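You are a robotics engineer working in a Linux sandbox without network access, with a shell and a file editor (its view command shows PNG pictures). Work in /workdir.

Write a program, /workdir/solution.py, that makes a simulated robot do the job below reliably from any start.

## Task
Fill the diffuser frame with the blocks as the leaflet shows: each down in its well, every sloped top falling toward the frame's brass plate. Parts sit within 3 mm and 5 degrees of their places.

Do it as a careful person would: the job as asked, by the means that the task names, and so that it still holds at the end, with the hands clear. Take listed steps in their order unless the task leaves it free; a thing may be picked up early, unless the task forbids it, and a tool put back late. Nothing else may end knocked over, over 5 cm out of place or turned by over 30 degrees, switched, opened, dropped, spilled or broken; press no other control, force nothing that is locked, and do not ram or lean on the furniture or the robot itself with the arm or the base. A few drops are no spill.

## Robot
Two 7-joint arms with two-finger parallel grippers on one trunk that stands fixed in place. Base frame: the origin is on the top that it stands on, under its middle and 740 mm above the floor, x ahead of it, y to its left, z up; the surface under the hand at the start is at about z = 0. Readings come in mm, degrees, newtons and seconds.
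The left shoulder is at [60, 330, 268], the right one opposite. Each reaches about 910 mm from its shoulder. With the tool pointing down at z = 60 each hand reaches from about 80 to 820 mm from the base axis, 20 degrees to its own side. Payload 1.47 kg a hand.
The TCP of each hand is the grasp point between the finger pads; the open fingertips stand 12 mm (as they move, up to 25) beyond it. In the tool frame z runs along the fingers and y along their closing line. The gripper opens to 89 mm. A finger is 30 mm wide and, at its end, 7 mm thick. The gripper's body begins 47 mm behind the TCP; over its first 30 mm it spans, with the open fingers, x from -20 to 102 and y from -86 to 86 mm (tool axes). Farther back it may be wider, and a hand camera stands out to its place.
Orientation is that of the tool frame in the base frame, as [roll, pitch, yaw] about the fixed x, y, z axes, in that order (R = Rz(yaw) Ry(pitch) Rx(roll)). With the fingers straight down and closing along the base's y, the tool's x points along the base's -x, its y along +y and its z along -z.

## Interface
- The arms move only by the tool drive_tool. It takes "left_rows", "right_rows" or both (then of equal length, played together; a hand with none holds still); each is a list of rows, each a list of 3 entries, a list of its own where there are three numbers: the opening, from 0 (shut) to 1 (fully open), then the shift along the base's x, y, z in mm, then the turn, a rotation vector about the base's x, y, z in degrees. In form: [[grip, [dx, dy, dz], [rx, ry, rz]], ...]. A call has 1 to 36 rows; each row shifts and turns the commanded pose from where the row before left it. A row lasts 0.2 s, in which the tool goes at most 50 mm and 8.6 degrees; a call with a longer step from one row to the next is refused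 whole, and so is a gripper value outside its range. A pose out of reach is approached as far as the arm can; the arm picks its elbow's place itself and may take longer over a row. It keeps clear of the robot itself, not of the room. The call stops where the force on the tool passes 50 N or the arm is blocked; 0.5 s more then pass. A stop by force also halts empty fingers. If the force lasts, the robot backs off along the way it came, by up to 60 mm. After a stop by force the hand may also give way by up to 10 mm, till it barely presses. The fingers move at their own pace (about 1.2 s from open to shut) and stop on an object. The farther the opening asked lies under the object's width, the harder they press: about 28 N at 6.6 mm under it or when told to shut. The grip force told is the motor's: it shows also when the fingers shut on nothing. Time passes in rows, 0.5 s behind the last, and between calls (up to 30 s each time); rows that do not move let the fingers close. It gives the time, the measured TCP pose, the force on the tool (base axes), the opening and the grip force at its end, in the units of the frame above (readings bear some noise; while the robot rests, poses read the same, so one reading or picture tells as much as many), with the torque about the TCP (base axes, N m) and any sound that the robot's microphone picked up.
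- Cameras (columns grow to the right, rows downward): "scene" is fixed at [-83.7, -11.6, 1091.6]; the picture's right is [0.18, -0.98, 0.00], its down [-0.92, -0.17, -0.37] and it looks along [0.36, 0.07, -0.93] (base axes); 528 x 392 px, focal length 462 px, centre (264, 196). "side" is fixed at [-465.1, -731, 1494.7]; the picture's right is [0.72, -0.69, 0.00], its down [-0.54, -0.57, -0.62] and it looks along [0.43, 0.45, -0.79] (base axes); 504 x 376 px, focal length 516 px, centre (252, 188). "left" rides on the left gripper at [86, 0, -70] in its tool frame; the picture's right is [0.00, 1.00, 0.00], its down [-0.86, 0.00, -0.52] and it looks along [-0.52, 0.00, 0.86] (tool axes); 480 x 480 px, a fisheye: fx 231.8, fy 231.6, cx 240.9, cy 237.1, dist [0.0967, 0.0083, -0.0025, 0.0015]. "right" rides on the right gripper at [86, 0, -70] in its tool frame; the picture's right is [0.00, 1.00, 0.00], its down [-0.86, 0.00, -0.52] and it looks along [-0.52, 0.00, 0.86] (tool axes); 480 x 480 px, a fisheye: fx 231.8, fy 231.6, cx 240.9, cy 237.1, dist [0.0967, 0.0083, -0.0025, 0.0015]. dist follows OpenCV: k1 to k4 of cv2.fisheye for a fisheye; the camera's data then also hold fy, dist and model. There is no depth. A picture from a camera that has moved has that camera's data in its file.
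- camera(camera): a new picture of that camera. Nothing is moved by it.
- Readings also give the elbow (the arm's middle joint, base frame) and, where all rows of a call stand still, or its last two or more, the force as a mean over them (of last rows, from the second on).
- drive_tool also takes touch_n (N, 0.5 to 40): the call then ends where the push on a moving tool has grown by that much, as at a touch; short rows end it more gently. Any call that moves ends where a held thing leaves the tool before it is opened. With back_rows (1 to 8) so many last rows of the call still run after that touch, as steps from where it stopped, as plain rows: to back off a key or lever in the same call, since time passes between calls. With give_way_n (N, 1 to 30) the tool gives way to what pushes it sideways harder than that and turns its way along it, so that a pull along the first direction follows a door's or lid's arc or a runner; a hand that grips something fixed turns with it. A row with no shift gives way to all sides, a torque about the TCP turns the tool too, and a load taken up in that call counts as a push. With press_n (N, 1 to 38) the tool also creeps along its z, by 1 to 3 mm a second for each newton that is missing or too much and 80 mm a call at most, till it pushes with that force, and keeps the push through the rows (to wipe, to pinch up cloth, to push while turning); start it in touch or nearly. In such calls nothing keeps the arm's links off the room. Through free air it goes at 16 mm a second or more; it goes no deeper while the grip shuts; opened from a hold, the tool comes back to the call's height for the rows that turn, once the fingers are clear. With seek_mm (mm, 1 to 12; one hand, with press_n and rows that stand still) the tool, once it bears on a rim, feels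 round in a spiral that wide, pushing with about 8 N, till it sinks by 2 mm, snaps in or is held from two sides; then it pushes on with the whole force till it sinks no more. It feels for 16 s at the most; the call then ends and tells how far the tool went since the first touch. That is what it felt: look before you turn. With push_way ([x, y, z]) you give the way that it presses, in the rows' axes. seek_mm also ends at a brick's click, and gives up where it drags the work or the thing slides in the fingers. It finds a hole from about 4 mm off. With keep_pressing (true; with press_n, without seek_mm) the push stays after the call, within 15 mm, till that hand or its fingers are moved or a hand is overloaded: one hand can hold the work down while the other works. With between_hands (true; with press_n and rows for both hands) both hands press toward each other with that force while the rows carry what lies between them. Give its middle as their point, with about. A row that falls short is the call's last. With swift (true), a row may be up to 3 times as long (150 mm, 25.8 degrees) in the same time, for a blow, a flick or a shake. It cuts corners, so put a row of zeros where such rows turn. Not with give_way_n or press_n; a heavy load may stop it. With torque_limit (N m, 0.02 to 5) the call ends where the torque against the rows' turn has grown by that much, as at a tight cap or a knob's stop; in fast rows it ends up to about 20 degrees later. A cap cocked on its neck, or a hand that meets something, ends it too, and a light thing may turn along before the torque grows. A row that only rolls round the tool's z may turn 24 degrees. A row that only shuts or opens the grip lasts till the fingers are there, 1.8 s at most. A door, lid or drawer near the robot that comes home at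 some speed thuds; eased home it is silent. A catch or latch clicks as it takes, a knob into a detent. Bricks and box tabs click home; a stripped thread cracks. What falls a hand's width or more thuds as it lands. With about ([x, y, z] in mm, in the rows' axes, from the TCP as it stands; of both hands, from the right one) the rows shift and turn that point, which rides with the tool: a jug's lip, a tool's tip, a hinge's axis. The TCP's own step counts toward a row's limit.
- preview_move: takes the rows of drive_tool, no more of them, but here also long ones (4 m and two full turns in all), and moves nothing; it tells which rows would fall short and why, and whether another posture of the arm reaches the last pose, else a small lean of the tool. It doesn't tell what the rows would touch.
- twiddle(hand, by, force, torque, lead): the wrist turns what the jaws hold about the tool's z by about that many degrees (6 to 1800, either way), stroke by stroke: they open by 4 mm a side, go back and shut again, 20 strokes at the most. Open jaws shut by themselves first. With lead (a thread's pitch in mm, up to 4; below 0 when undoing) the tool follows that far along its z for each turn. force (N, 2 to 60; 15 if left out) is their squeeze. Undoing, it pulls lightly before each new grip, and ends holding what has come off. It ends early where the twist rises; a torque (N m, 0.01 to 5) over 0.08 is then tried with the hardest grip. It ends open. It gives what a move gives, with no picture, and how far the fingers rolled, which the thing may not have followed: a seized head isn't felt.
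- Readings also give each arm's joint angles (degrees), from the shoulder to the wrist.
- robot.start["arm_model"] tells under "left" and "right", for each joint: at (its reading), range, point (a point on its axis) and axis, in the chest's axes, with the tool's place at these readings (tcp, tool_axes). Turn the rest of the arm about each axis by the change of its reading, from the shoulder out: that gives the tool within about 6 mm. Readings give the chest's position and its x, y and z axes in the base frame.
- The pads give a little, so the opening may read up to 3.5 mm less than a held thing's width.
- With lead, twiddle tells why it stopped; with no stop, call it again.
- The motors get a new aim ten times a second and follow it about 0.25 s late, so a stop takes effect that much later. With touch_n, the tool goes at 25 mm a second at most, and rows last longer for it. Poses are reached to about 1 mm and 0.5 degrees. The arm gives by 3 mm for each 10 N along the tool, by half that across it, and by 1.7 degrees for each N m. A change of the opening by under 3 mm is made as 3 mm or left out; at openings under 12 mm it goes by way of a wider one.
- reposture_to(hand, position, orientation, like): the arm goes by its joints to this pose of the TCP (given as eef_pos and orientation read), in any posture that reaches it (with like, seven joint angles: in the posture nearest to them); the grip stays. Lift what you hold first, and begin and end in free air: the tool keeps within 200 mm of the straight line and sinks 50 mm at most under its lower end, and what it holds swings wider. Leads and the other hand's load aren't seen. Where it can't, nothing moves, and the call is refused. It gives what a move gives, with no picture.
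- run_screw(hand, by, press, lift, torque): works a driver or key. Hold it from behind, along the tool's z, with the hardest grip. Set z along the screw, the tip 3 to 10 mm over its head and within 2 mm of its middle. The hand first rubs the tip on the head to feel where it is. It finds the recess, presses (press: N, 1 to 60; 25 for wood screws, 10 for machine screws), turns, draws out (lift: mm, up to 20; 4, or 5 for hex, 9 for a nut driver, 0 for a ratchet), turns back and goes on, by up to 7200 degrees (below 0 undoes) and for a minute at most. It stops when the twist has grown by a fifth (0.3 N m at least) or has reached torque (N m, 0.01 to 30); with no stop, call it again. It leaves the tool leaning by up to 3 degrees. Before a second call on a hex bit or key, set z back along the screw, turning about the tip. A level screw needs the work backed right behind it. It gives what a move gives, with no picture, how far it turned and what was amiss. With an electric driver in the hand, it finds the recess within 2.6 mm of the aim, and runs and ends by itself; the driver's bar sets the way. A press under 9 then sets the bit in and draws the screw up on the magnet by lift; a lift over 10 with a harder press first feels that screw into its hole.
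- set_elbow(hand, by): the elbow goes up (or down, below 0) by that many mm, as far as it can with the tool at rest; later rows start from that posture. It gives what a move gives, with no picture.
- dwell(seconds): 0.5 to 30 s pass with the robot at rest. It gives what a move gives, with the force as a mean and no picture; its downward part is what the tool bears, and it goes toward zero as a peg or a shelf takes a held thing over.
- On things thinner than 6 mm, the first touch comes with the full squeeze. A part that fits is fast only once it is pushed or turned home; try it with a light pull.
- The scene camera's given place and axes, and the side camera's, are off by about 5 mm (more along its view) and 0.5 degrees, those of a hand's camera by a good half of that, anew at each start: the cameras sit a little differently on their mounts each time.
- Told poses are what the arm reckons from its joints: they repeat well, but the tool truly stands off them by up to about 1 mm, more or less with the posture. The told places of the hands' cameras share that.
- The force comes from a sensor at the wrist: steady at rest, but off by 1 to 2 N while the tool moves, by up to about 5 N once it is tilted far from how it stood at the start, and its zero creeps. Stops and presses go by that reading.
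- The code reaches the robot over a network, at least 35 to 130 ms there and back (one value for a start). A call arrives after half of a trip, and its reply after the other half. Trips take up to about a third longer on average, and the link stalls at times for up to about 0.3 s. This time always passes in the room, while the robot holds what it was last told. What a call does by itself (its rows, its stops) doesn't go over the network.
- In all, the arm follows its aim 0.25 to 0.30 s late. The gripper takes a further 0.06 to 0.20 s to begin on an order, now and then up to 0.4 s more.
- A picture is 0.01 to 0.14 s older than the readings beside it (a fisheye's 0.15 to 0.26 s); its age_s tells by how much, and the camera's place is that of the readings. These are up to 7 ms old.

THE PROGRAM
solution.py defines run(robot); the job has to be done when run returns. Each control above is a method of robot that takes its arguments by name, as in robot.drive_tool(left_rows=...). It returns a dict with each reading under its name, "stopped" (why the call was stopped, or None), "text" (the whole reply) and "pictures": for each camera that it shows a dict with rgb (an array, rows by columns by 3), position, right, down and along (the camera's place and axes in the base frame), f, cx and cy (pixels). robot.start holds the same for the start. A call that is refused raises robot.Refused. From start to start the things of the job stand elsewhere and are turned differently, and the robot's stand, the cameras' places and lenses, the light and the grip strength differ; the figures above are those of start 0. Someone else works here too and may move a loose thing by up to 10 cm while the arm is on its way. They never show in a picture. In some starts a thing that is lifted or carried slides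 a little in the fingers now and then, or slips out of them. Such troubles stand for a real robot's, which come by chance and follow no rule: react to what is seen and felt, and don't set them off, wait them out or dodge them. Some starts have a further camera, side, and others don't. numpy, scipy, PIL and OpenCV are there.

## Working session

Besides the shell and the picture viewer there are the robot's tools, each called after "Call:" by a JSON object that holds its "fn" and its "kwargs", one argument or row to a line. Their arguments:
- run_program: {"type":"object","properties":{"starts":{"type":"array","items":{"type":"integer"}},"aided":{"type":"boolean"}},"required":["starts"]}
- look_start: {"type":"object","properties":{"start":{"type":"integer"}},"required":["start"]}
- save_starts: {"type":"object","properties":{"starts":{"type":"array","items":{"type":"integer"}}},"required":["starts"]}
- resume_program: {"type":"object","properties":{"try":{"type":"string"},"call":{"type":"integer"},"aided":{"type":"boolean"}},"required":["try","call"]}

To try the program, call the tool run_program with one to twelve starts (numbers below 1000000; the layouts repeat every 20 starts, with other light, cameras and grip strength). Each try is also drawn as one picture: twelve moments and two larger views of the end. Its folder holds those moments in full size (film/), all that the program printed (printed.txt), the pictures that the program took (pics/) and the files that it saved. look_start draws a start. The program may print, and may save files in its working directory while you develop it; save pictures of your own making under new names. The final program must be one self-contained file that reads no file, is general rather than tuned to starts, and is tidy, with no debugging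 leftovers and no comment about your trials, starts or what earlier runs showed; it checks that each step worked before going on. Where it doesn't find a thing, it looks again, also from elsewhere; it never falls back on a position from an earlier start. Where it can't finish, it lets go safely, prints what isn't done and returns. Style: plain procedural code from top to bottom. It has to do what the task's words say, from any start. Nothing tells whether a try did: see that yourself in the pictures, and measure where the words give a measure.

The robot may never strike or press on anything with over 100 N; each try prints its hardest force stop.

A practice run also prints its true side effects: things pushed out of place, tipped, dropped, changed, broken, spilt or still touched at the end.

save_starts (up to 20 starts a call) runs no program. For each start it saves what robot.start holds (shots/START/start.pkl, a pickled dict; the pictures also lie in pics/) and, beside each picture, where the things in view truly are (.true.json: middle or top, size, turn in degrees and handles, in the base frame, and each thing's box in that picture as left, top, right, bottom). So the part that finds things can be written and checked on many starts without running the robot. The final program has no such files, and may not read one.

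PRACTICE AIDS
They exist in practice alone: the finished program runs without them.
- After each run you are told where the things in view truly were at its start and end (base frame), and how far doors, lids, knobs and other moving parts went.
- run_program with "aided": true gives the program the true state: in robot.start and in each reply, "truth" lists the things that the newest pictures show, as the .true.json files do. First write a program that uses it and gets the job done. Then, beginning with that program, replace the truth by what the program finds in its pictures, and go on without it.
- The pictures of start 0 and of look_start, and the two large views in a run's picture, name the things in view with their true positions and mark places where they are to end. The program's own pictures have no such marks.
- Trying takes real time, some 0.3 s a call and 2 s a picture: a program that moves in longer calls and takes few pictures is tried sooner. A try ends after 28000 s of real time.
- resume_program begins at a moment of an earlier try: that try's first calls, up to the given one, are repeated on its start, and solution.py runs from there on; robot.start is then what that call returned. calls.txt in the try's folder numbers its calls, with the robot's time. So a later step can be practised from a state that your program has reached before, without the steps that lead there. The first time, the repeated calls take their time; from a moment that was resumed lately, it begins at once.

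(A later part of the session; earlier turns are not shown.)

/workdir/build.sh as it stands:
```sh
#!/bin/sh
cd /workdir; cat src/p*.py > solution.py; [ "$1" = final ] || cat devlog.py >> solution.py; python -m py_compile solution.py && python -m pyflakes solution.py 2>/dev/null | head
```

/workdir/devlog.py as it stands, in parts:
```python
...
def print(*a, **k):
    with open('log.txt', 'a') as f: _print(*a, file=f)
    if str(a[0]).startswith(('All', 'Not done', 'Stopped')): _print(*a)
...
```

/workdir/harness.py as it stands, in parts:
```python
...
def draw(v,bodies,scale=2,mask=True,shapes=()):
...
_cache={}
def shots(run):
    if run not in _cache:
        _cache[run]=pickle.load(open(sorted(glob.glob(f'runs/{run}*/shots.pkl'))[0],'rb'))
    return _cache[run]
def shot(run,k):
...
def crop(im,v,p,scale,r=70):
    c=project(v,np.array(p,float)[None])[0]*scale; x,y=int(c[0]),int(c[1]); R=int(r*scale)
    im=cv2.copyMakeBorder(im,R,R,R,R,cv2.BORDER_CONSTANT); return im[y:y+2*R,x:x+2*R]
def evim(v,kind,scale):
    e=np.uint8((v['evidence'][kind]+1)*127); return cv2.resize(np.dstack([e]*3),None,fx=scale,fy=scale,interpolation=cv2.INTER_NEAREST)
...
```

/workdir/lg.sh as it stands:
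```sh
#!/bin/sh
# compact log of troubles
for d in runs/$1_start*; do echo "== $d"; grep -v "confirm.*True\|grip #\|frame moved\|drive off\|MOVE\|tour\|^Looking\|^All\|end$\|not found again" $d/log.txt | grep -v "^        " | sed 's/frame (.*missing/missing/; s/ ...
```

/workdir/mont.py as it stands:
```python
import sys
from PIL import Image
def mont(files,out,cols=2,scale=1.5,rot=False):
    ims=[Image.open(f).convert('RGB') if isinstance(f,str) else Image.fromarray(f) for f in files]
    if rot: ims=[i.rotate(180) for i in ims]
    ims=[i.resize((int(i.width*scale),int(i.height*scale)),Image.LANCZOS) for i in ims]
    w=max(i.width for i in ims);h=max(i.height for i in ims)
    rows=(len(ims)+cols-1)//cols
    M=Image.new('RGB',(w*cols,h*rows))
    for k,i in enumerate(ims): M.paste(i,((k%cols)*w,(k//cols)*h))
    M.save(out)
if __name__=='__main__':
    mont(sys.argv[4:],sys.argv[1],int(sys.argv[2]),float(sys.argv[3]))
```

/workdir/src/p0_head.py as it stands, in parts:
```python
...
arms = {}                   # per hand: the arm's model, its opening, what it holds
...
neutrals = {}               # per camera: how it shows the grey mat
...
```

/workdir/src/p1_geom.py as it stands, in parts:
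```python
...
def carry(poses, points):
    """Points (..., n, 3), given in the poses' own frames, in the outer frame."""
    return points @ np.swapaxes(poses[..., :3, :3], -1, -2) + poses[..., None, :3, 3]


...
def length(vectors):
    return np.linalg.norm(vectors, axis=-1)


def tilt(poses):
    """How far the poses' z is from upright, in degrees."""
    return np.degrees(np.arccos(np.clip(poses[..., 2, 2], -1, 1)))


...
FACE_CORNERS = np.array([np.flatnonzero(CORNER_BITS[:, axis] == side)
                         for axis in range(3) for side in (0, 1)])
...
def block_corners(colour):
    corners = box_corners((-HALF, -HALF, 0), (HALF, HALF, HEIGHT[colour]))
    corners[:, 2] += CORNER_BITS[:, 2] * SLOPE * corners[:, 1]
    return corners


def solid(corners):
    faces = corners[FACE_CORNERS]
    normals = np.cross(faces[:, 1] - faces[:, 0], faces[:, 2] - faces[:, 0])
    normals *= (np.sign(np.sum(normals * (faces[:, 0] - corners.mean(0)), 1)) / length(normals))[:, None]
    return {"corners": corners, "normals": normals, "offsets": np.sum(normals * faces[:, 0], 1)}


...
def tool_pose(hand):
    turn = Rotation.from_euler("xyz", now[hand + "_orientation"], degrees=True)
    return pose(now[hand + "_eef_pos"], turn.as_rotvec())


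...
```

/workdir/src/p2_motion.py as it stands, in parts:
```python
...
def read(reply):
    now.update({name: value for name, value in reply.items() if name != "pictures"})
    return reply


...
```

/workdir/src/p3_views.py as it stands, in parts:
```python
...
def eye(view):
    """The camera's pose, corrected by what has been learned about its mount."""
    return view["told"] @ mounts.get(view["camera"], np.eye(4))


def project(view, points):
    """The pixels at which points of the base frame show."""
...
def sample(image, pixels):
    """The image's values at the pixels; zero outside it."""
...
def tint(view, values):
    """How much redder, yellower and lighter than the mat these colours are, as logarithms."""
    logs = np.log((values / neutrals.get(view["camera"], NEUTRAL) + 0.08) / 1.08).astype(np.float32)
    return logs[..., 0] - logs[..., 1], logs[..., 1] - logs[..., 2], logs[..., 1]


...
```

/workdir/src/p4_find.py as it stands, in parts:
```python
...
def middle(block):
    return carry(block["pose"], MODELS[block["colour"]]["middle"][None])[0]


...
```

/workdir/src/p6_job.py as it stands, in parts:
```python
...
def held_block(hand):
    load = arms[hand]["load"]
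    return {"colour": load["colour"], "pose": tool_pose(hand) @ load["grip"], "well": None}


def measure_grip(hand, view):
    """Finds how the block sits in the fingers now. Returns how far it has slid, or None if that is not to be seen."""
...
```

View /tmp/m.png

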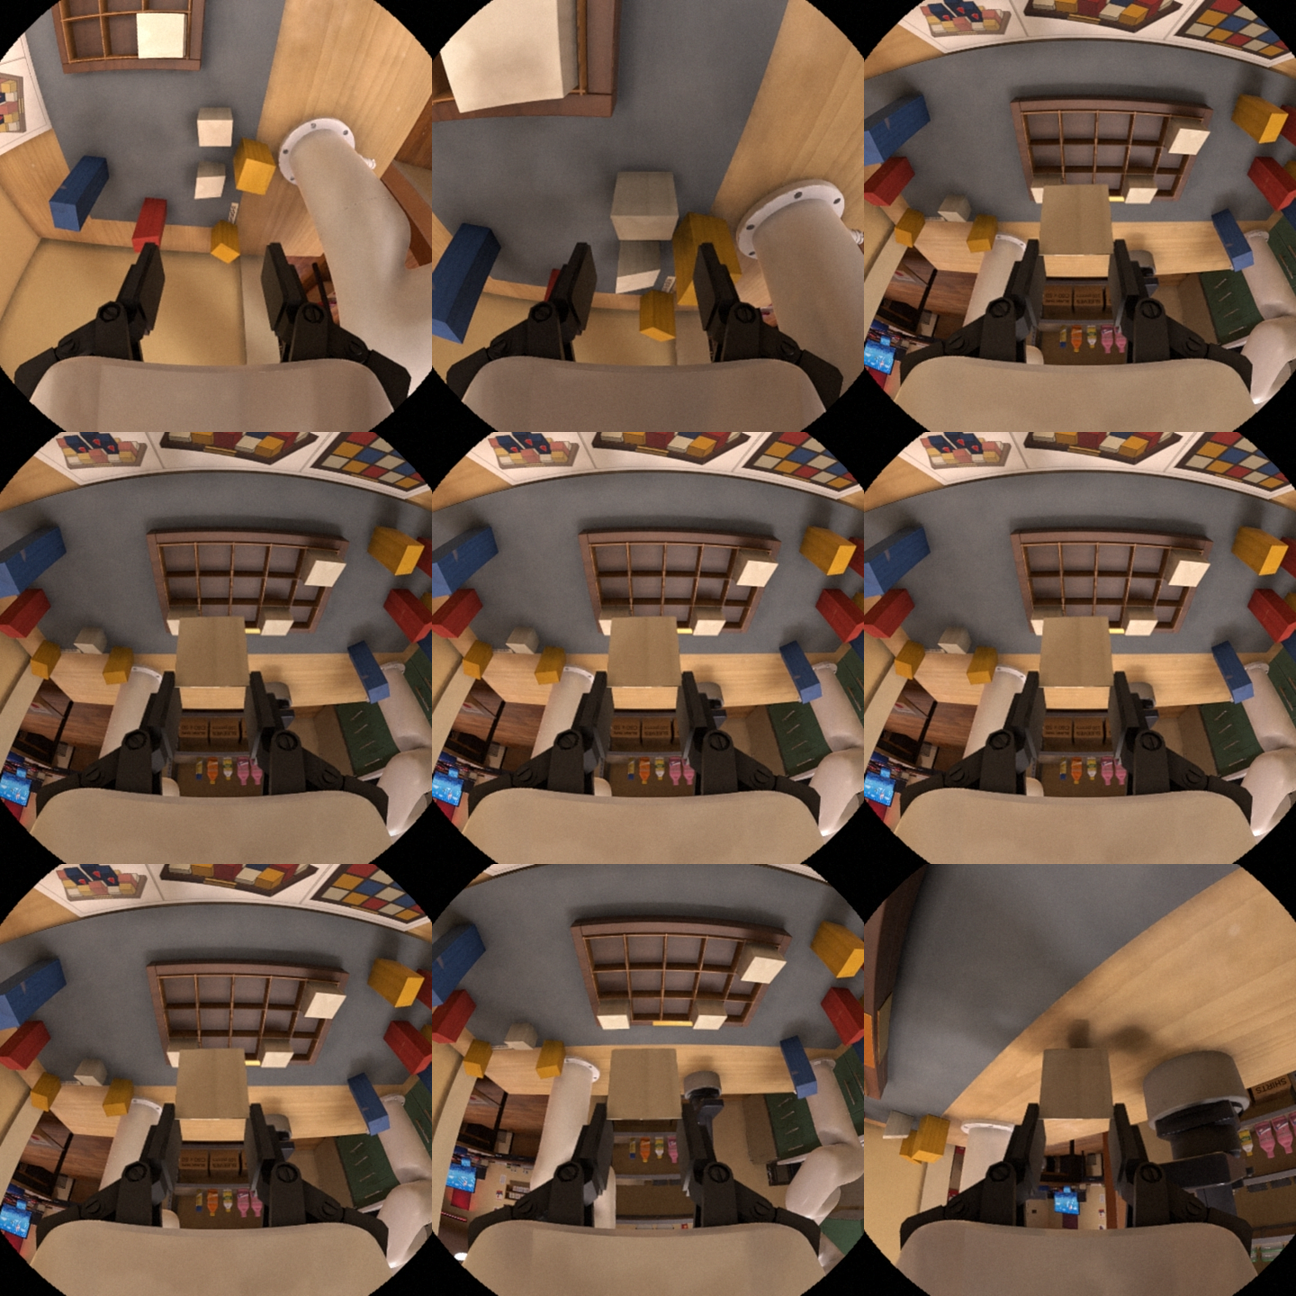

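```bash
cd /workdir && sed -n 60,400p src/p3_views.py; ./build.sh
```

```text
    origin = eye(view)[:3, 3]
    rays = points - origin
    seen = sample(view["depth"], np.round(project(view, points))) > length(rays)
    for shape in shapes:
        rate = rays[seen] @ shape["normals"].T + 1e-9
        part = (shape["offsets"] + 0.7 - shape["normals"] @ origin) / rate
        enters, leaves = np.where(rate < 0, part, 0).max(-1), np.where(rate > 0, part, 9).min(-1)
        seen[seen] = (enters > leaves) | (enters > 1 - 3.5 / length(rays[seen]))
    return seen


def grid(*axes):
    return np.stack(np.meshgrid(*axes, indexing="ij"), -1)


def balance(view):
    """Takes the colour of the grey mat as the camera's neutral."""
    points = carry(world["mat"], grid(np.arange(-140, 141, 10), np.arange(-400, 401, 10), [0]).reshape(-1, 3))
    values = sample(view["image"], project(view, points[in_sight(view, points)])) + 1
    values = values[np.abs(np.diff(np.log(values / NEUTRAL))).max(1) < 0.13]
    if len(values) > 60:
        neutrals[view["camera"]] = np.median(values, 0)


def tint(view, values):
    """How much redder, yellower and lighter than the mat these colours are, as logarithms."""
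    logs = np.log((values / neutrals.get(view["camera"], NEUTRAL) + 0.08) / 1.08).astype(np.float32)
    return logs[..., 0] - logs[..., 1], logs[..., 1] - logs[..., 2], logs[..., 1]


def evidence(view):
    """Per kind of surface, a map from -1 (surely not that) to 1 (surely that)."""
    red, yellow, light = tint(view, view["image"])
    warm = red + yellow
    margins = {
        "white": [np.maximum((yellow - 0.065) / 0.03, (light - 0.4) / 0.1), (0.27 - yellow) / 0.04,
                  (0.035 - red + yellow) / 0.03, (light + 0.55) / 0.15],
        "yellow": [(yellow - 0.62) / 0.1, (0.22 + 0.3 * yellow - red) / 0.05],
        "red": [(red - 0.25 * yellow - 0.5) / 0.12],
        "blue": [(-0.13 - warm) / 0.08],
        "mat": [(0.17 - np.abs(warm)) / 0.06, (0.5 - light) / 0.1, (light + 0.8) / 0.2],
        "frame": [(red - 0.1) / 0.04, np.maximum(red - yellow + 0.02, -0.1 - 0.5 * light) / 0.05]}
    return {name: np.clip(np.min(parts, 0), -1, 1) for name, parts in margins.items()}


def make_view(camera, picture):
    """A picture with its camera's data, where the robot shows in it, and what its colours stand for."""
    told = pose(picture["position"])
    told[:3, :3] = Rotation.from_matrix(np.transpose([picture[k] for k in ("right", "down", "along")])).as_matrix()
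    fisheye = picture.get("model") == "fisheye"
    view = {"camera": camera, "told": told, "dist": np.array(picture["dist"]) if fisheye else None,
            "focal": np.array([picture["f"], picture.get("fy", picture["f"])]),
            "centre": np.array([picture["cx"], picture["cy"]]),
            "image": cv2.GaussianBlur(picture["rgb"].astype(np.float32), (0, 0), 0.7)}
    view["depth"] = robot_depth(view)
    if "mat" in world:
        balance(view)
    view["evidence"] = evidence(view)
    return view


def look(robot, camera):
    """A picture, taken once the arm has come to rest."""
    read(robot.dwell(seconds=0.5))
    return make_view(camera, read(robot.camera(camera=camera))["pictures"][camera])


# ---------------------------------------------------------------- fitting a body's edges to pictures

OFFSETS = np.arange(-9, 9.1, 0.5)       # pixels searched across an edge, from inside to outside


def edge_model(corners, spacing):
    """Points on a solid's edges, with the edges' directions and the normals of the faces that meet there."""
    normals = solid(corners)["normals"]
    points, directions, faces = [], [], []
    for axis in range(3):
        for start in np.flatnonzero(CORNER_BITS[:, axis] == 0):
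            run = corners[start + (4, 2, 1)[axis]] - corners[start]
            count = int(length(run) / spacing)
            points += list(corners[start] + np.outer(np.linspace(0.5, count - 0.5, count) / count, run))
            directions += [run / length(run)] * count
            faces += [normals[[2 * k + CORNER_BITS[start, k] for k in range(3) if k != axis]]] * count
    return {"points": np.array(points), "directions": np.array(directions), "faces": np.array(faces),
            "ridge": np.zeros(len(points), bool), "middle": corners.mean(0)}


def block_model(colour):
    """The edges are bevelled, so they show a little inside the block's full size."""
    return edge_model(block_corners(colour) + np.where(CORNER_BITS, (-0.1, -0.1, -0.9), (0.1, 0.1, 0.4)), 4.0)


def frame_model():
    """The rim's outer edges, and the ridges of the dividers, which stand higher than the rim."""
    model = edge_model(box_corners((-126.6, -81.5, 0), (126.6, 81.5, 23.3)), 5.0)
    for axis, (lines, wells) in enumerate(((ROWS, COLUMNS), (COLUMNS, ROWS))):
        along = np.add.outer(np.arange(wells) - (wells - 1) / 2, np.linspace(-0.33, 0.33, 6)).ravel()
        places = PITCH * grid(along, np.arange(lines + 1) - lines / 2).reshape(-1, 2)[:, ::1 - 2 * axis]
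        count = len(places)
        ridges = {"points": np.c_[places, np.full(count, 26.9)], "ridge": np.ones(count, bool),
                  "directions": np.tile(np.eye(3)[axis], (count, 1)), "faces": np.tile([0, 0, 1], (count, 2, 1))}
        model.update({name: np.concatenate([model[name], part]) for name, part in ridges.items()})
    return model


MODELS = {colour: block_model(colour) for colour in COLOURS}
MODELS.update(frame=frame_model(), mat=edge_model(MAT_CORNERS, 15.0))


def find_edges(view, kind, at, shapes):
    """Looks across each visible edge point of a body for steps in the picture. Returns the points,
    how many pixels a shift of theirs moves the edge, and the steps' offsets and strengths."""
    model, origin = MODELS[kind], eye(view)[:3, 3]
    points = carry(at, model["points"])
    toward = (origin - points) / length(origin - points)[:, None]
    facing = np.einsum("nfk,nk->nf", model["faces"] @ at[:3, :3].T, toward)
    outline = facing.min(1) < 0
    use = (facing.max(1) > 0.06) & (outline | (facing.min(1) > 0.12))
    use[use] = in_sight(view, points[use], shapes)
    if use.sum() < 4:
        return None
    points, outline = points[use], outline[use]
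    pixels = project(view, points)
    rates = project(view, points[:, None] + np.eye(3)) - pixels[:, None]
    along = np.einsum("nk,nkp->np", model["directions"][use] @ at[:3, :3].T, rates)
    along /= length(along)[:, None] + 1e-9
    across = along[:, ::-1] * (1, -1)
    across *= np.sign(np.sum(across * (pixels - project(view, carry(at, model["middle"][None]))), 1))[:, None]
    lines = pixels[:, None] + OFFSETS[:, None] * across[:, None]
    colours = np.mean([sample(view["image"], lines + aside * along[:, None]) for aside in (-1.3, 0, 1.3)], 0)
    light = colours.mean(-1)
    bright = np.maximum(-8 * ndimage.gaussian_filter1d(light, 1.8, order=2), 0)
    steps = np.where(model["ridge"][use, None], bright[:, 1:-1], length(colours[:, 2:] - colours[:, :-2]))
    steps /= light[:, 1:-1] + 25
    before, middle, after = steps[:, :-2], steps[:, 1:-1], steps[:, 2:]
    peak = (middle > before) & (middle >= after)
    offsets = OFFSETS[2:-2] + 0.25 * peak * (after - before) / np.maximum(2 * middle - before - after, 1e-6)
    strengths = peak * middle ** 2 / (middle ** 2 + 0.06 ** 2)
    # A true edge has the body's colour on its inner side; on its outer side only where it is a crease.
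    own = (1 + sample(view["evidence"][kind], lines)) / 2
    inner, outer = own[:, np.maximum(np.arange(-2, len(OFFSETS) - 6), 0)], np.roll(own, -4, 1)[:, 2:-2]
    strengths *= (0.15 + 0.85 * inner) * np.where(outline[:, None], 1 - 0.6 * outer, 0.3 + 0.7 * outer)
    return points, np.einsum("nkp,np->nk", rates, across), offsets, strengths


def agreement(offsets, strengths, shifts, width):
    return strengths * np.exp(-0.5 * ((offsets - shifts[:, None]) / width) ** 2)


def best_change(jacobian, offsets, strengths, drift, spread, widths):
    """The change of the unknowns that lays the edges on the steps, against a prior of that spread."""
    change = np.zeros(jacobian.shape[1])
    for width in widths:
        weights = agreement(offsets, strengths, jacobian @ change, width)
        total = weights.sum(1) + 1e-9
        trust = total / (total + 0.25) / (0.5 + width) ** 2
        change = np.linalg.solve((jacobian.T * trust) @ jacobian + np.diag(spread ** -2.0),
                                 jacobian.T @ (trust * (weights * offsets).sum(1) / total) - drift / spread ** 2)
    return change


def twist_rates(points, pulls, about):
    """Pixels of edge shift per mm along, and per degree about, the axes of a pose."""
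    turning = np.radians(np.cross(points - about[:3, 3], pulls))
    return np.hstack([pulls @ about[:3, :3], turning @ about[:3, :3]])


def twisted(change):
    return pose(change[:3], np.radians(change[3:]))


WIDTHS = ((4, 4, 3, 3, 2.2, 2.2), (3, 2.2, 1.6, 1.6, 1.2, 1.2), (1.2, 0.9, 0.7, 0.7))


def fit(kind, start, views, spread, shapes=(), axes=None, riders=()):
    """Moves a body, with the blocks that ride on it, from a first guess onto its edges in the views.
    The spread tells how far it may be off along and about the axes. Returns its pose, the mean
    agreement and the number of points seen."""
    about = np.eye(4) if axes is None else axes.copy()
    about[:3, 3] = carry(start, MODELS[kind]["middle"][None])[0]
    at, drift = start, np.zeros(6)
    for widths in WIDTHS:
        moved = [dict(rider, pose=at @ np.linalg.inv(start) @ rider["pose"]) for rider in riders]
        solids = [block_solid(rider) for rider in moved] + list(shapes)
        parts = [(rider["colour"], rider["pose"], solids[:k] + solids[k + 1:]) for k, rider in enumerate(moved)]
        found = [find_edges(view, *part) for view in views for part in parts + [(kind, at, solids)]]
        found = [edges for edges in found if edges]
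        if not found:
            return start, 0.0, 0
        points, pulls, offsets, strengths = map(np.concatenate, zip(*found))
        jacobian = twist_rates(points, pulls, about)
        change = best_change(jacobian, offsets, strengths, drift, np.array(spread, float), widths)
        drift = drift + change
        at = about @ twisted(drift) @ np.linalg.inv(about) @ start
    return at, agreement(offsets, strengths, jacobian @ change, 0.9).max(1).mean(), len(points)


def calibrate(views):
    """Learns how the hand cameras sit on their mounts, from the frame and the blocks that stand upright."""
    frame = {"colour": "frame", "pose": world["frame"]}
    bodies = [frame] + [block for block in world["blocks"] if tilt(block["pose"]) < 0.5]
    spread = np.array([3, 3, 3, 0.4, 0.4, 0.4] * 2 + [10, 10, 0.01, 0.01, 0.01, 5] * len(bodies))
    drift = np.zeros(len(spread))
    for index, hand in enumerate(HANDS):
        mount = mounts.get(hand, np.eye(4))
        drift[6 * index:6 * index + 6] = *mount[:3, 3], *np.degrees(turn_between(np.eye(4), mount))
    for widths in WIDTHS[1:] * 2 if mounts else ((6, 6, 5, 5, 4, 4),) + WIDTHS + WIDTHS[1:]:
        rows = []
        abouts = [pose(body["pose"][:3, 3]) for body in bodies]
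        for index, body in enumerate(bodies):
            shapes = block_solids(body)
            for view in views:
                edges = find_edges(view, body["colour"], body["pose"], shapes)
                if edges:
                    points, pulls, offsets, strengths = edges
                    jacobian = np.zeros((len(points), len(bodies) + 2, 6))
                    jacobian[:, HANDS.index(view["camera"])] = -twist_rates(points, pulls, eye(view))
                    jacobian[:, index + 2] = twist_rates(points, pulls, abouts[index])
                    rows.append((jacobian.reshape(len(points), -1), offsets, strengths))
        change = best_change(*map(np.concatenate, zip(*rows)), drift, spread, widths)
        drift += change
        for hand, part in zip(HANDS, drift.reshape(-1, 6)):
            mounts[hand] = twisted(part)
        for body, about, part in zip(bodies, abouts, change.reshape(-1, 6)[2:]):
            body["pose"] = about @ twisted(part) @ np.linalg.inv(about) @ body["pose"]
    world["frame"] = frame["pose"]
```

Call:
{"fn": "run_program", "kwargs": {
  "starts": [107,535],
  "aided": true
}}

```text
start 107: the program ran to its end; ended at 1001 s after 520 calls; force stops 0; side effects: none; picture: runs/022_start107/film.png
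truly, at the start (base frame, mm): diffuser block middle [224.0, -93.0, 31.0], turned -94.0 degrees; diffuser block middle [168.0, 339.0, 44.0], turned -10.0 degrees; diffuser block middle [319.0, -178.0, 56.0], turned 6.0 degrees; diffuser block middle [319.0, 297.0, 31.0], turned -175.0 degrees; diffuser block middle [319.0, -263.0, 44.0], turned -90.0 degrees; diffuser block middle [414.0, -93.0, 44.0], turned 2.0 degrees; diffuser block middle [181.0, -161.0, 69.0], turned 125.0 degrees; diffuser block middle [224.0, 382.0, 31.0], turned -93.0 degrees; diffuser block middle [414.0, 382.0, 69.0], turned -6.0 degrees; diffuser block middle [414.0, -178.0, 56.0], turned -177.0 degrees; diffuser block middle [319.0, 467.0, 56.0], turned -94.0 degrees; diffuser block middle [224.0, 297.0, 31.0], turned -174.0 degrees; diffuser block middle [222.0, -349.0, 61.0], turned 165.0 degrees; diffuser block middle [185.0, 518.0, 44.0], turned 65.0 degrees; diffuser block middle [319.0, -93.0, 31.0], turned -180.0 degrees; diffuser frame middle [329.0, 102.0, 22.0], turned -90.0 degrees
truly, at the end (base frame, mm): diffuser block middle [283.0, 57.0, 43.0], turned -90.0 degrees; diffuser block middle [283.0, 148.0, 56.0], turned -90.0 degrees; diffuser block middle [329.0, 12.0, 68.0], turned -90.0 degrees; diffuser block middle [284.0, 192.0, 43.0], turned -90.0 degrees; diffuser block middle [284.0, 12.0, 56.0], turned -90.0 degrees; diffuser block middle [374.0, 57.0, 56.0], turned -90.0 degrees; diffuser block middle [329.0, 57.0, 81.0], turned -90.0 degrees; diffuser block middle [329.0, 102.0, 43.0], turned -90.0 degrees; diffuser block middle [329.0, 147.0, 81.0], turned -90.0 degrees; diffuser block middle [284.0, 103.0, 68.0], turned -90.0 degrees; diffuser block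 middle [375.0, 192.0, 68.0], turned -90.0 degrees; diffuser block middle [374.0, 147.0, 43.0], turned -90.0 degrees; diffuser block middle [375.0, 102.0, 81.0], turned -90.0 degrees; diffuser block middle [329.0, 192.0, 56.0], turned -90.0 degrees; diffuser block middle [374.0, 12.0, 43.0], turned -90.0 degrees; diffuser frame middle [329.0, 102.0, 22.0], turned -90.0 degrees
All blocks are in their wells.

start 535: the program ran to its end; ended at 934 s after 486 calls; force stops 0; side effects: none; picture: runs/022_start535/film.png
truly, at the start (base frame, mm): diffuser block middle [224.0, -93.0, 31.0], turned -94.0 degrees; diffuser block middle [319.0, 382.0, 44.0], turned 89.0 degrees; diffuser block middle [319.0, -178.0, 56.0], turned 6.0 degrees; diffuser block middle [319.0, 297.0, 31.0], turned -175.0 degrees; diffuser block middle [178.0, -2.0, 44.0], turned -146.0 degrees; diffuser block middle [405.0, -85.0, 44.0], turned 156.0 degrees; diffuser block middle [228.0, -351.0, 61.0], turned 134.0 degrees; diffuser block middle [224.0, 382.0, 31.0], turned -93.0 degrees; diffuser block middle [414.0, 382.0, 69.0], turned -6.0 degrees; diffuser block middle [414.0, -178.0, 56.0], turned -177.0 degrees; diffuser block middle [319.0, 467.0, 56.0], turned -94.0 degrees; diffuser block middle [224.0, 297.0, 31.0], turned -174.0 degrees; diffuser block middle [179.0, -252.0, 69.0], turned -168.0 degrees; diffuser block middle [171.0, 502.0, 44.0], turned 76.0 degrees; diffuser block middle [319.0, -93.0, 31.0], turned -180.0 degrees; diffuser leaflet middle [580.0, 60.0, 133.0], turned -91.0 degrees
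truly, at the end (base frame, mm): diffuser block middle [283.0, 56.0, 43.0], turned -90.0 degrees; diffuser block middle [329.0, 192.0, 56.0], turned -90.0 degrees; diffuser block middle [329.0, 12.0, 68.0], turned -90.0 degrees; diffuser block middle [283.0, 193.0, 43.0], turned -90.0 degrees; diffuser block middle [283.0, 12.0, 56.0], turned -90.0 degrees; diffuser block middle [375.0, 57.0, 56.0], turned -90.0 degrees; diffuser block middle [374.0, 103.0, 81.0], turned -90.0 degrees; diffuser block middle [328.0, 102.0, 43.0], turned -90.0 degrees; diffuser block middle [329.0, 147.0, 81.0], turned -90.0 degrees; diffuser block middle [284.0, 102.0, 68.0], turned -90.0 degrees; diffuser block middle [374.0, 193.0, 68.0], turned -90.0 degrees; diffuser block middle [374.0, 147.0, 43.0], turned -90.0 degrees; diffuser block middle [329.0, 58.0, 81.0], turned -90.0 degrees; diffuser block middle [284.0, 148.0, 56.0], turned -90.0 degrees; diffuser block middle [374.0, 12.0, 43.0], turned -90.0 degrees; diffuser frame middle [328.0, 102.0, 22.0], turned -90.0 degrees
All blocks are in their wells.
```

```bash
cd /workdir && grep -E "MOVE|grip #" runs/022_start107/log.txt | head -16 | cut -c1-200; echo; cat runs/0{1[6-9],22}_*/log.txt | python -c "
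import sys,re,numpy as np,collections
S=collections.defaultdict(list)
for l in sys.stdin:
    m=re.search(r'MOVE (\w+)',l)
    if m: c=m[1]
    m=re.search(r'grip #\d+ moved (\S+) \[(\S+), (\S+)\]',l)
    if m: S[c].append((float(m[1]),float(m[2])))
for c,v in S.items():
    v=np.array(v); print(c,len(v),'none',(v[:,0]<0).sum(),np.percentile(v[:,1],[0,1,5,25,50]).round(2))
"
```

```text
[  60|  63] MOVE white left (318.6 296.8 30.9) yaw -174.5 tilt 0.0 lean 0>0 across depth 17 open 60 cost -3.4 -> (-2, -1)
[ 118|  84]    grip #19 moved 0.9 [0.6, 0.52] (283.2 192.0 212.0) yaw -90.2 tilt 0.9  | true [282.0, 192.0, 212.0] yaw -90.0 tilt 1 err [1.2, 0.0, 0.0]
[ 129|  90]    grip #20 moved 1.1 [0.73, 0.62] (283.9 192.2 64.4) yaw -90.3 tilt 1.7  | true [283.0, 193.0, 64.0] yaw -90.0 tilt 1 err [0.9, -0.8, 0.4]
[ 140|  98] MOVE white right (318.8 -93.1 30.9) yaw 179.5 tilt 0.0 lean 0>0 across depth 17 open 60 cost -3.4 -> (2, 1)
[ 170| 113]    grip #24 moved 1.5 [0.54, 0.44] (374.3 9.7 212.9) yaw -90.1 tilt 1.0  | true [374.0, 11.0, 212.0] yaw -90.0 tilt 0 err [0.3, -1.3, 0.9]
[ 180| 120]    grip #25 moved 0.2 [0.56, 0.41] (373.0 8.7 62.6) yaw -89.9 tilt 0.3  | true [373.0, 9.0, 62.0] yaw -90.0 tilt 0 err [-0.0, -0.3, 0.6]
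[ 191| 129] MOVE white right (224.0 -92.9 30.9) yaw -94.1 tilt 0.0 lean 8>8 across depth 15 open 60 cost -2.7 -> (1, -1)
[ 219| 144]    grip #29 moved 1.3 [0.51, 0.34] (282.7 55.3 211.7) yaw -89.8 tilt 0.4  | true [283.0, 56.0, 212.0] yaw -90.0 tilt 0 err [-0.3, -0.7, -0.3]
[ 230| 152]    grip #30 moved 0.8 [0.5, 0.33] (283.6 57.0 63.3) yaw -90.3 tilt 0.1  | true [283.0, 58.0, 63.0] yaw -90.0 tilt 0 err [0.6, -1.0, 0.3]
[ 241| 160] MOVE white left (223.8 297.0 30.9) yaw -174.5 tilt 0.0 lean 16>16 across depth 12 open 60 cost -1.9 -> (-1, 1)
[ 269| 177]    grip #34 moved 1.1 [0.38, 0.29] (374.6 146.2 212.3) yaw -90.1 tilt 0.2  | true [374.0, 147.0, 212.0] yaw -90.0 tilt 0 err [0.6, -0.8, 0.3]
[ 327| 224] MOVE white left (224.1 382.3 30.9) yaw -92.5 tilt 0.0 lean 8>8 across depth 15 open 60 cost -2.3 -> (0, 0)
[ 367| 243]    grip #50 moved 1.3 [0.52, 0.38] (328.2 102.3 211.9) yaw -90.1 tilt 0.5  | true [328.0, 103.0, 212.0] yaw -90.0 tilt 0 err [0.2, -0.7, -0.1]
[ 377| 250]    grip #51 moved 1.1 [0.69, 0.51] (329.3 101.8 64.3) yaw -90.1 tilt 0.2  | true [328.0, 102.0, 64.0] yaw -90.0 tilt 1 err [1.3, -0.2, 0.3]
[ 389| 262] MOVE yellow right (413.9 -93.4 43.4) yaw 2.3 tilt 0.0 lean 0>0 along depth 31 open 60 cost -4.5 -> (1, 1)
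[ 421| 280]    grip #55 moved 2.1 [0.66, 0.49] (373.1 55.6 225.0) yaw -89.9 tilt 1.1  | true [374.0, 56.0, 225.0] yaw -90.0 tilt 0 err [-0.9, -0.4, -0.0]

white 364 none 0 [0.28 0.39 0.47 0.59 0.64]
yellow 409 none 0 [0.39 0.48 0.52 0.62 0.67]
red 256 none 0 [0.57 0.61 0.64 0.69 0.72]
blue 260 none 1 [0.23 0.45 0.58 0.64 0.69]
```

```bash
cd /workdir && awk '/\[ 241/,/\[ 327/' runs/022_start107/log.txt | cut -c1-220; ./lg.sh 022 | grep -v REPOSTURE | cut -c1-200 | head -20
```

```text
[ 241| 158]    confirm #31 True white None (283.1 56.5 43.0) yaw -90.4 tilt 0.0 score 0.51 n 54 rolled [0.29]  | true [283.0, 57.0, 43.0] yaw -90.0 tilt 0 err [0.1, -0.5, 0.0]
[ 241| 160] MOVE white left (223.8 297.0 30.9) yaw -174.5 tilt 0.0 lean 16>16 across depth 12 open 60 cost -1.9 -> (-1, 1)
[ 250| 164]    confirm #32 True white None (223.7 297.4 30.9) yaw -174.5 tilt 0.0 score 0.79 n 69 rolled [0.56]  | true [224.0, 297.0, 31.0] yaw -174.0 tilt 0 err [-0.3, 0.4, -0.1]
[ 258| 169]    confirm #33 True white None (223.5 297.5 30.9) yaw -174.8 tilt 0.0 score 0.73 n 138 rolled [0.49]  | true [224.0, 297.0, 31.0] yaw -174.0 tilt 0 err [-0.5, 0.5, -0.1]
[ 269| 177]    grip #34 moved 1.1 [0.38, 0.29] (374.6 146.2 212.3) yaw -90.1 tilt 0.2  | true [374.0, 147.0, 212.0] yaw -90.0 tilt 0 err [0.6, -0.8, 0.3]
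[ 269| 177]    frame moved 1.3 score 0.59 n 613 (328.7 102.2 8.8) yaw -90.1 tilt 0.0  | true [328.0, 102.0, 22.0] yaw -90.0 tilt 0 err [0.7, 0.2, 0.8]
[ 279| 183] GET CLEAR left Trouble('the block slipped out of the left hand')
Looking again: the block slipped out of the left hand
[ 327| 211] tour 12 views up to #47
== runs/022_start107
[  60|  60] survey done #17 missing [0, 0, 0, 0] seated 0
[ 279| 183] GET CLEAR left Trouble('the block slipped out of the left hand')
[ 327| 223] survey done #48 missing [0, 0, 0, 0] seated 4
[ 990| 646] survey done #115 missing [0, 0, 0, 0] seated 15
== runs/022_start535
[  61|  67] survey done #17 missing [0, 0, 0, 0] seated 0
[ 924| 622] survey done #104 missing [0, 0, 0, 0] seated 15
```

```bash
cd /workdir && cat > t_dbg.py <<'E'
from harness import *
ims=[]
for k in (19,24,29,34,35,50):
    v=shot('022_start107',k); h=v['camera']
    if not arms[h]['load']: continue
    b=held_block(h); at=b['pose']
    C=carry(at,block_corners('white')); F=C[FACE_CORNERS]; S=solid(C); o=eye(v)[:3,3]
    for f,n in zip(F,S['normals']):
        if n@(o-f.mean(0))>0.1*length(o-f.mean(0)):
            P=0.5*f+0.5*f.mean(0); vals=sample(v['image'],project(v,P)); print(k,np.round(n,1).tolist(),np.round(np.mean(tint(v,vals),1),2).tolist(),sample(v['evidence']['white'],project(v,P)).round(1))
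    im=draw(v,[('white',at)],3,mask=False); c=middle(b)
    ims+= [crop(im,v,c,3,70),crop(evim(v,'white',3),v,c,3,70)]
mont(ims,'/tmp/m.png',4,0.75)
E
python t_dbg.py
```

```text
19 [1.0, -0.0, -0.0] [0.10999999940395355, 0.23999999463558197, 0.3700000047683716] [0.9 0.8 0.7 1. ]
19 [-0.3, 0.0, 1.0] [0.05999999865889549, 0.12999999523162842, 0.3799999952316284] [1. 1. 1. 1.]
24 [1.0, -0.0, 0.0] [0.17000000178813934, 0.28999999165534973, 0.1899999976158142] [-0.3 -0.6 -0.6 -0.6]
24 [-0.3, -0.0, 1.0] [0.05999999865889549, 0.10999999940395355, 0.3199999928474426] [1. 1. 1. 1.]
29 [1.0, 0.0, -0.0] [0.1599999964237213, 0.2800000011920929, 0.23999999463558197] [ 0.  -0.2 -0.  -0.4]
29 [-0.3, 0.0, 1.0] [0.05000000074505806, 0.10999999940395355, 0.5400000214576721] [1. 1. 1. 1.]
34 [1.0, -0.0, -0.0] [0.18000000715255737, 0.28999999165534973, 0.17000000178813934] [-0.8 -0.1 -0.3 -0.9]
34 [-0.3, -0.0, 1.0] [0.05000000074505806, 0.10000000149011612, 0.5699999928474426] [1. 1. 1. 1.]
35 [1.0, -0.0, 0.0] [0.10000000149011612, 0.17000000178813934, 0.38999998569488525] [0.8 1.  0.8 1. ]
35 [-0.3, 0.0, 1.0] [0.11999999731779099, 0.17000000178813934, -1.409999966621399] [-1. -1. -1. -1.]
50 [1.0, -0.0, 0.0] [0.18000000715255737, 0.28999999165534973, 0.15000000596046448] [-0.1 -0.7 -0.1 -0.8]
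50 [-0.3, 0.0, 1.0] [0.05999999865889549, 0.11999999731779099, 0.49000000953674316] [1. 1. 1. 1.]
```

View /tmp/m.png

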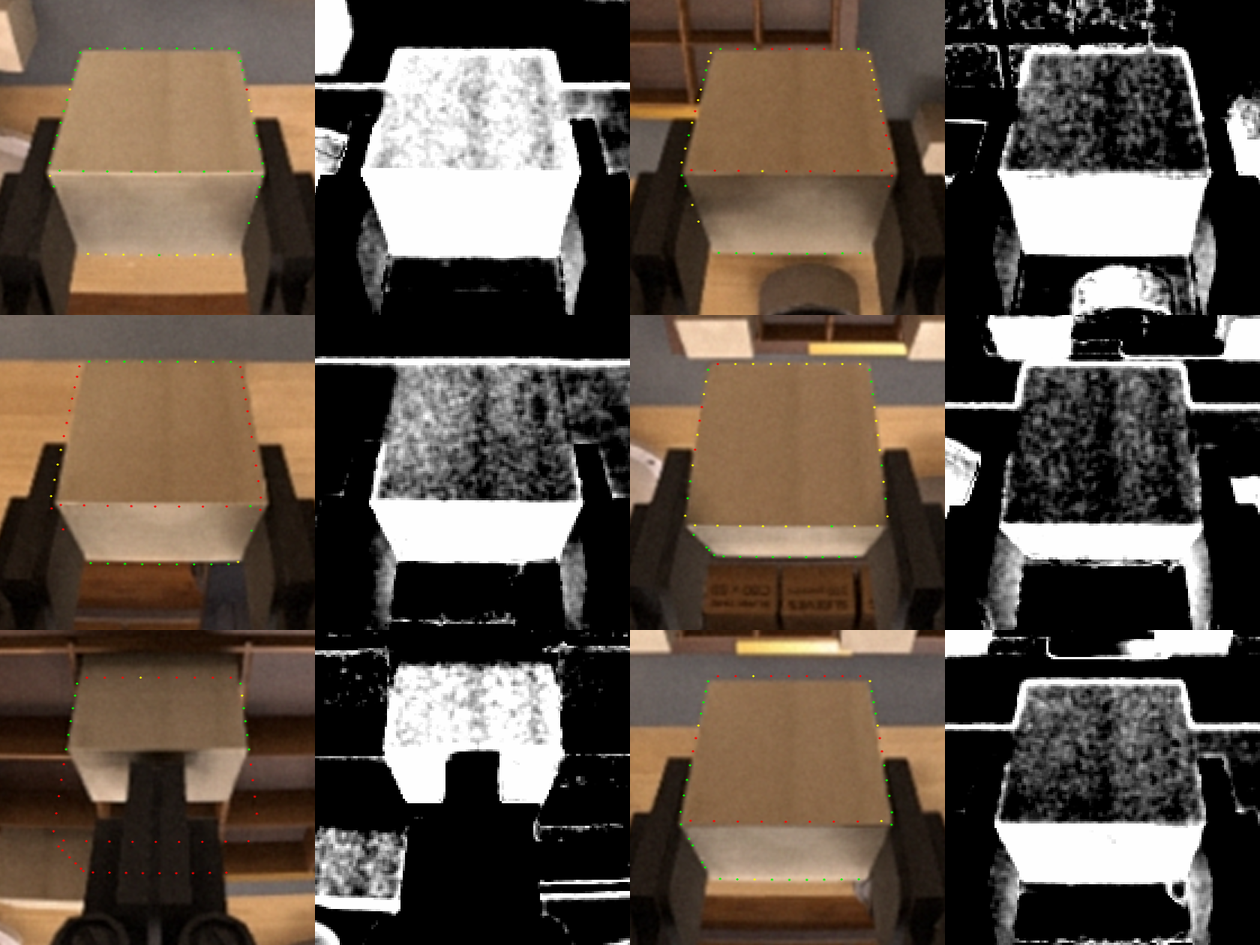

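```bash
cd /workdir && cat > t_held.py <<'E'
from harness import *
import re,os
runs=[os.path.basename(os.path.dirname(f)) for f in sorted(glob.glob('runs/0*/shots.pkl')) if int(f.split('/')[1][:3])>=16]
runs=runs[int(sys.argv[1])::2]
def ev(view,limit):
    red, yellow, light = tint(view, view["image"])
    parts=[np.maximum((yellow - 0.065) / 0.03, (light - 0.4) / 0.1), (limit - yellow) / 0.04,(0.035 - red + yellow) / 0.03, (light + 0.55) / 0.15]
    return np.clip(np.min(parts, 0), -1, 1)
_bf=best_fit; sc=[]
def best_fit(*a,**k):
    r=_bf(*a,**k); sc.append(r[0]); return r
for run in runs:
    L=open(f'runs/{run}/log.txt').read().splitlines(); ks=[]; neutrals.clear()
    for l in L:
        m=re.search(r'MOVE (\w+)',l)
        if m: c=m[1]
        m=re.search(r'grip #(\d+) moved (\S+) \[(\S+), (\S+)\]',l)
        if m and c=='white': ks.append((float(m[3]),int(m[1])))
    for s0,k in sorted(ks)[:3]:
        out=[]
        for limit in (0.27,0.33,0.38):
            v=shot(run,k); h=v['camera']; v['evidence']['white']=ev(v,limit); sc.clear()
            if limit==0.27:
                at=held_block(h)['pose']; C=carry(at,block_corners('white')); F=C[FACE_CORNERS]; S=solid(C); o=eye(v)[:3,3]
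                f=F[np.argmax(S['normals']@tool_pose(h)[:3,0])]; P=0.5*f+0.5*f.mean(0); t=np.mean(tint(v,sample(v['image'],project(v,P))),1)
            r=measure_grip(h,v); at=held_block(h)['pose']; c=carry(at,np.array([[0,0,22.9]]))[0]
            T=min(v['truth'],key=lambda t:length(c-t['centre']))
            out.append('%.2f/%.2f e%.1f t%.1f'%(max(sc[:-1]),sc[-1],length(c-T['centre']),tilt(at)-T['tilt']))
        print(run,k,'tint %.2f %.2f %.2f'%tuple(t),' | '.join(out),flush=True)
    _cache.pop(run)
E
export OMP_NUM_THREADS=1 OPENBLAS_NUM_THREADS=1; (timeout 570 python t_held.py 0 > /tmp/h0.txt 2>&1 & timeout 570 python t_held.py 1 > /tmp/h1.txt 2>&1; wait); cat /tmp/h0.txt /tmp/h1.txt | sort -k7 | head -40; cat /tmp/h0.txt /tmp/h1.txt | wc -l
```

```text
                                        ~~~^^^^^^^^^
                                        ~~~^^^^^^^^^
    out.append('%.2f/%.2f e%.1f t%.1f'%(max(sc[:-1]),sc[-1],length(c-T['centre']),tilt(at)-T['tilt']))
    out.append('%.2f/%.2f e%.1f t%.1f'%(max(sc[:-1]),sc[-1],length(c-T['centre']),tilt(at)-T['tilt']))
  File "/workdir/t_held.py", line 28, in <module>
  File "/workdir/t_held.py", line 28, in <module>
Traceback (most recent call last):
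Traceback (most recent call last):
ValueError: max() iterable argument is empty
ValueError: max() iterable argument is empty
10
```

```bash
cd /workdir && sed -i 's/^for run in runs:/import harness; harness.best_fit=best_fit\nfor run in runs:/' t_held.py && export OMP_NUM_THREADS=1 OPENBLAS_NUM_THREADS=1; (timeout 570 python t_held.py 0 > /tmp/h0.txt 2>&1 & timeout 570 python t_held.py 1 > /tmp/h1.txt 2>&1; wait); cat /tmp/h0.txt /tmp/h1.txt | sort -k7 | head -36; cat /tmp/h0.txt /tmp/h1.txt | wc -l
```

```text
    ^^^^^^
    ^^^^^^
    _cache.pop(run)
    _cache.pop(run)
  File "/workdir/t_held.py", line 31, in <module>
  File "/workdir/t_held.py", line 31, in <module>
NameError: name '_cache' is not defined
NameError: name '_cache' is not defined
Traceback (most recent call last):
Traceback (most recent call last):
016_start46 19 tint 0.13 0.18 0.21 0.49/0.37 e1.1 t1.1 | 0.49/0.37 e1.1 t1.0 | 0.49/0.38 e1.0 t0.7
016_start45 35 tint 0.20 0.28 -0.15 0.51/0.34 e3.2 t0.5 | 0.69/0.48 e3.1 t0.5 | 0.69/0.48 e3.2 t0.4
016_start45 53 tint 0.18 0.29 0.14 0.53/0.34 e1.5 t0.2 | 0.64/0.48 e1.6 t0.1 | 0.61/0.50 e1.5 t0.1
016_start45 19 tint 0.11 0.19 0.42 0.54/0.45 e1.2 t0.7 | 0.53/0.43 e1.2 t0.7 | 0.53/0.42 e1.1 t0.7
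016_start46 29 tint 0.11 0.18 0.39 0.56/0.43 e0.7 t1.1 | 0.56/0.43 e0.8 t1.1 | 0.56/0.42 e0.8 t1.1
016_start46 39 tint 0.15 0.25 0.25 0.60/0.48 e0.9 t0.9 | 0.59/0.48 e1.0 t0.7 | 0.56/0.47 e1.1 t0.6
16
```

```bash
cd /workdir && sed -i 's/    _cache.pop(run)/    harness._cache.pop(run)/' t_held.py && export OMP_NUM_THREADS=1 OPENBLAS_NUM_THREADS=1; (timeout 570 python t_held.py 0 > /tmp/h0.txt 2>&1 & timeout 570 python t_held.py 1 > /tmp/h1.txt 2>&1; wait); cat /tmp/h0.txt /tmp/h1.txt | sort -k7 | head -30; cat /tmp/h0.txt /tmp/h1.txt | wc -l;  cat /tmp/h0.txt /tmp/h1.txt | python -c "
import sys,re,numpy as np
A=np.array([[float(x) for x in re.findall(r'-?\d+\.\d+',l)] for l in sys.stdin if 'tint' in l])
print('tint',np.percentile(A[:,:3],[0,50,95,100],axis=0).round(2).tolist())
for i in range(3):
    B=A[:,3+4*i:7+4*i]; print(np.percentile(B[:,0],[0,5,50]).round(2),'margin',np.percentile(B[:,0]-B[:,1],[0,5,50]).round(2),'err',np.percentile(B[:,2],[50,90,100]).round(2),'tilt',np.percentile(abs(B[:,3]),[50,90,100]).round(2))
"
```

```text
018_start72 86 tint 0.20 0.31 -0.07 0.28/0.28 e1.7 t1.1 | 0.39/0.39 e2.2 t0.2 | 0.44/0.44 e2.1 t-0.2
019_start41 119 tint 0.16 0.29 -0.28 0.30/0.36 e4.4 t-7.6 | 0.40/0.48 e4.3 t-8.7 | 0.41/0.50 e3.9 t-8.8
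019_start41 120 tint 0.15 0.27 -0.32 0.33/0.56 e1.2 t0.4 | 0.38/0.70 e1.2 t0.4 | 0.39/0.71 e1.2 t0.4
022_start107 34 tint 0.18 0.29 0.17 0.37/0.28 e1.1 t0.2 | 0.54/0.37 e0.9 t0.2 | 0.56/0.38 e1.0 t0.3
018_start61 34 tint 0.18 0.30 0.17 0.39/0.30 e1.3 t0.5 | 0.56/0.38 e1.2 t0.4 | 0.58/0.39 e1.3 t0.4
018_start69 29 tint 0.17 0.29 0.18 0.40/0.31 e2.3 t0.3 | 0.50/0.38 e2.2 t0.2 | 0.48/0.37 e2.2 t0.2
019_start41 121 tint 0.20 0.32 0.08 0.41/0.22 e1.9 t0.4 | 0.59/0.40 e1.9 t0.3 | 0.61/0.42 e2.0 t0.3
018_start72 71 tint 0.17 0.30 0.18 0.41/0.32 e1.2 t0.2 | 0.61/0.42 e1.2 t0.2 | 0.63/0.43 e1.2 t0.2
016_start49 39 tint 0.17 0.27 0.16 0.41/0.33 e2.6 t1.7 | 0.56/0.44 e3.0 t2.2 | 0.56/0.43 e3.2 t2.4
018_start72 97 tint 0.18 0.29 -0.04 0.42/0.31 e1.0 t0.4 | 0.58/0.43 e1.0 t0.5 | 0.54/0.39 e1.0 t0.4
016_start54 31 tint 0.21 0.27 -0.24 0.42/0.32 e1.4 t-1.5 | 0.59/0.42 e1.3 t-1.4 | 0.61/0.43 e1.3 t-1.4
019_start67 25 tint 0.17 0.29 0.20 0.43/0.36 e0.7 t-0.6 | 0.57/0.55 e0.7 t-0.7 | 0.57/0.57 e0.9 t-0.7
016_start52 29 tint 0.16 0.30 0.19 0.44/0.32 e0.6 t0.3 | 0.63/0.49 e0.9 t0.3 | 0.64/0.50 e0.9 t0.3
019_start67 30 tint 0.18 0.28 0.19 0.44/0.33 e1.2 t-0.6 | 0.64/0.59 e1.1 t-0.6 | 0.65/0.60 e1.1 t-0.6
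018_start79 19 tint 0.18 0.31 0.20 0.45/0.32 e1.1 t0.4 | 0.61/0.49 e0.9 t0.3 | 0.58/0.48 e0.9 t0.4
016_start50 39 tint 0.16 0.26 0.14 0.46/0.41 e1.8 t1.2 | 0.54/0.48 e2.1 t1.6 | 0.55/0.47 e2.2 t1.8
017_start41 35 tint 0.22 0.27 -0.32 0.47/0.28 e1.5 t0.3 | 0.62/0.42 e1.5 t0.4 | 0.62/0.42 e1.6 t0.4
016_start56 39 tint 0.17 0.29 0.15 0.47/0.39 e1.2 t0.3 | 0.58/0.44 e1.1 t0.3 | 0.55/0.48 e1.1 t0.3
019_start66 64 tint 0.14 0.24 0.16 0.47/0.39 e1.3 t-1.4 | 0.46/0.39 e1.2 t-1.5 | 0.45/0.42 e1.1 t-1.5
017_start42 38 tint 0.15 0.22 0.03 0.48/0.35 e0.5 t1.1 | 0.49/0.37 e0.5 t1.2 | 0.49/0.37 e0.5 t1.1
016_start46 19 tint 0.13 0.18 0.21 0.49/0.37 e1.1 t1.1 | 0.49/0.37 e1.1 t1.0 | 0.49/0.38 e1.0 t0.7
022_start535 29 tint 0.17 0.27 0.23 0.49/0.37 e1.9 t0.2 | 0.60/0.43 e1.9 t0.3 | 0.59/0.39 e1.9 t0.3
016_start52 39 tint 0.16 0.29 0.15 0.49/0.41 e1.3 t0.2 | 0.67/0.55 e1.2 t0.1 | 0.65/0.55 e1.2 t0.1
022_start107 30 tint 0.20 0.29 -0.09 0.50/0.33 e1.2 t0.1 | 0.64/0.45 e1.2 t0.1 | 0.65/0.50 e1.2 t0.1
022_start107 29 tint 0.16 0.28 0.24 0.50/0.34 e0.8 t0.4 | 0.60/0.43 e0.8 t0.4 | 0.59/0.38 e0.8 t0.6
019_start63 34 tint 0.14 0.26 0.26 0.50/0.39 e0.6 t0.9 | 0.50/0.38 e0.7 t0.7 | 0.47/0.35 e0.7 t0.7
016_start50 35 tint 0.19 0.26 -0.21 0.50/0.39 e2.2 t-0.7 | 0.57/0.42 e2.2 t-0.7 | 0.55/0.42 e2.2 t-0.7
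018_start79 39 tint 0.16 0.25 0.28 0.50/0.42 e1.3 t0.6 | 0.49/0.46 e1.2 t0.3 | 0.47/0.45 e1.3 t0.2
019_start51 59 tint 0.14 0.20 0.14 0.50/0.45 e0.7 t-0.2 | 0.50/0.45 e0.8 t-0.2 | 0.50/0.45 e0.8 t-0.2
016_start45 35 tint 0.20 0.28 -0.15 0.51/0.34 e3.2 t0.5 | 0.69/0.48 e3.1 t0.5 | 0.69/0.48 e3.2 t0.4
102
tint [[0.08, 0.14, -0.32], [0.14, 0.25, 0.22], [0.2, 0.3, 0.42], [0.22, 0.32, 0.47]]
[0.28 0.4  0.54] margin [-0.23  0.04  0.12] err [1.2  2.09 4.4 ] tilt [0.5 1.1 7.6]
[0.38 0.49 0.57] margin [-0.32  0.    0.12] err [1.2  2.19 4.3 ] tilt [0.5 1.2 8.7]
[0.39 0.47 0.56] margin [-0.32 -0.06  0.1 ] err [1.2 2.2 3.9] tilt [  0.5   1.2 178.3]
```

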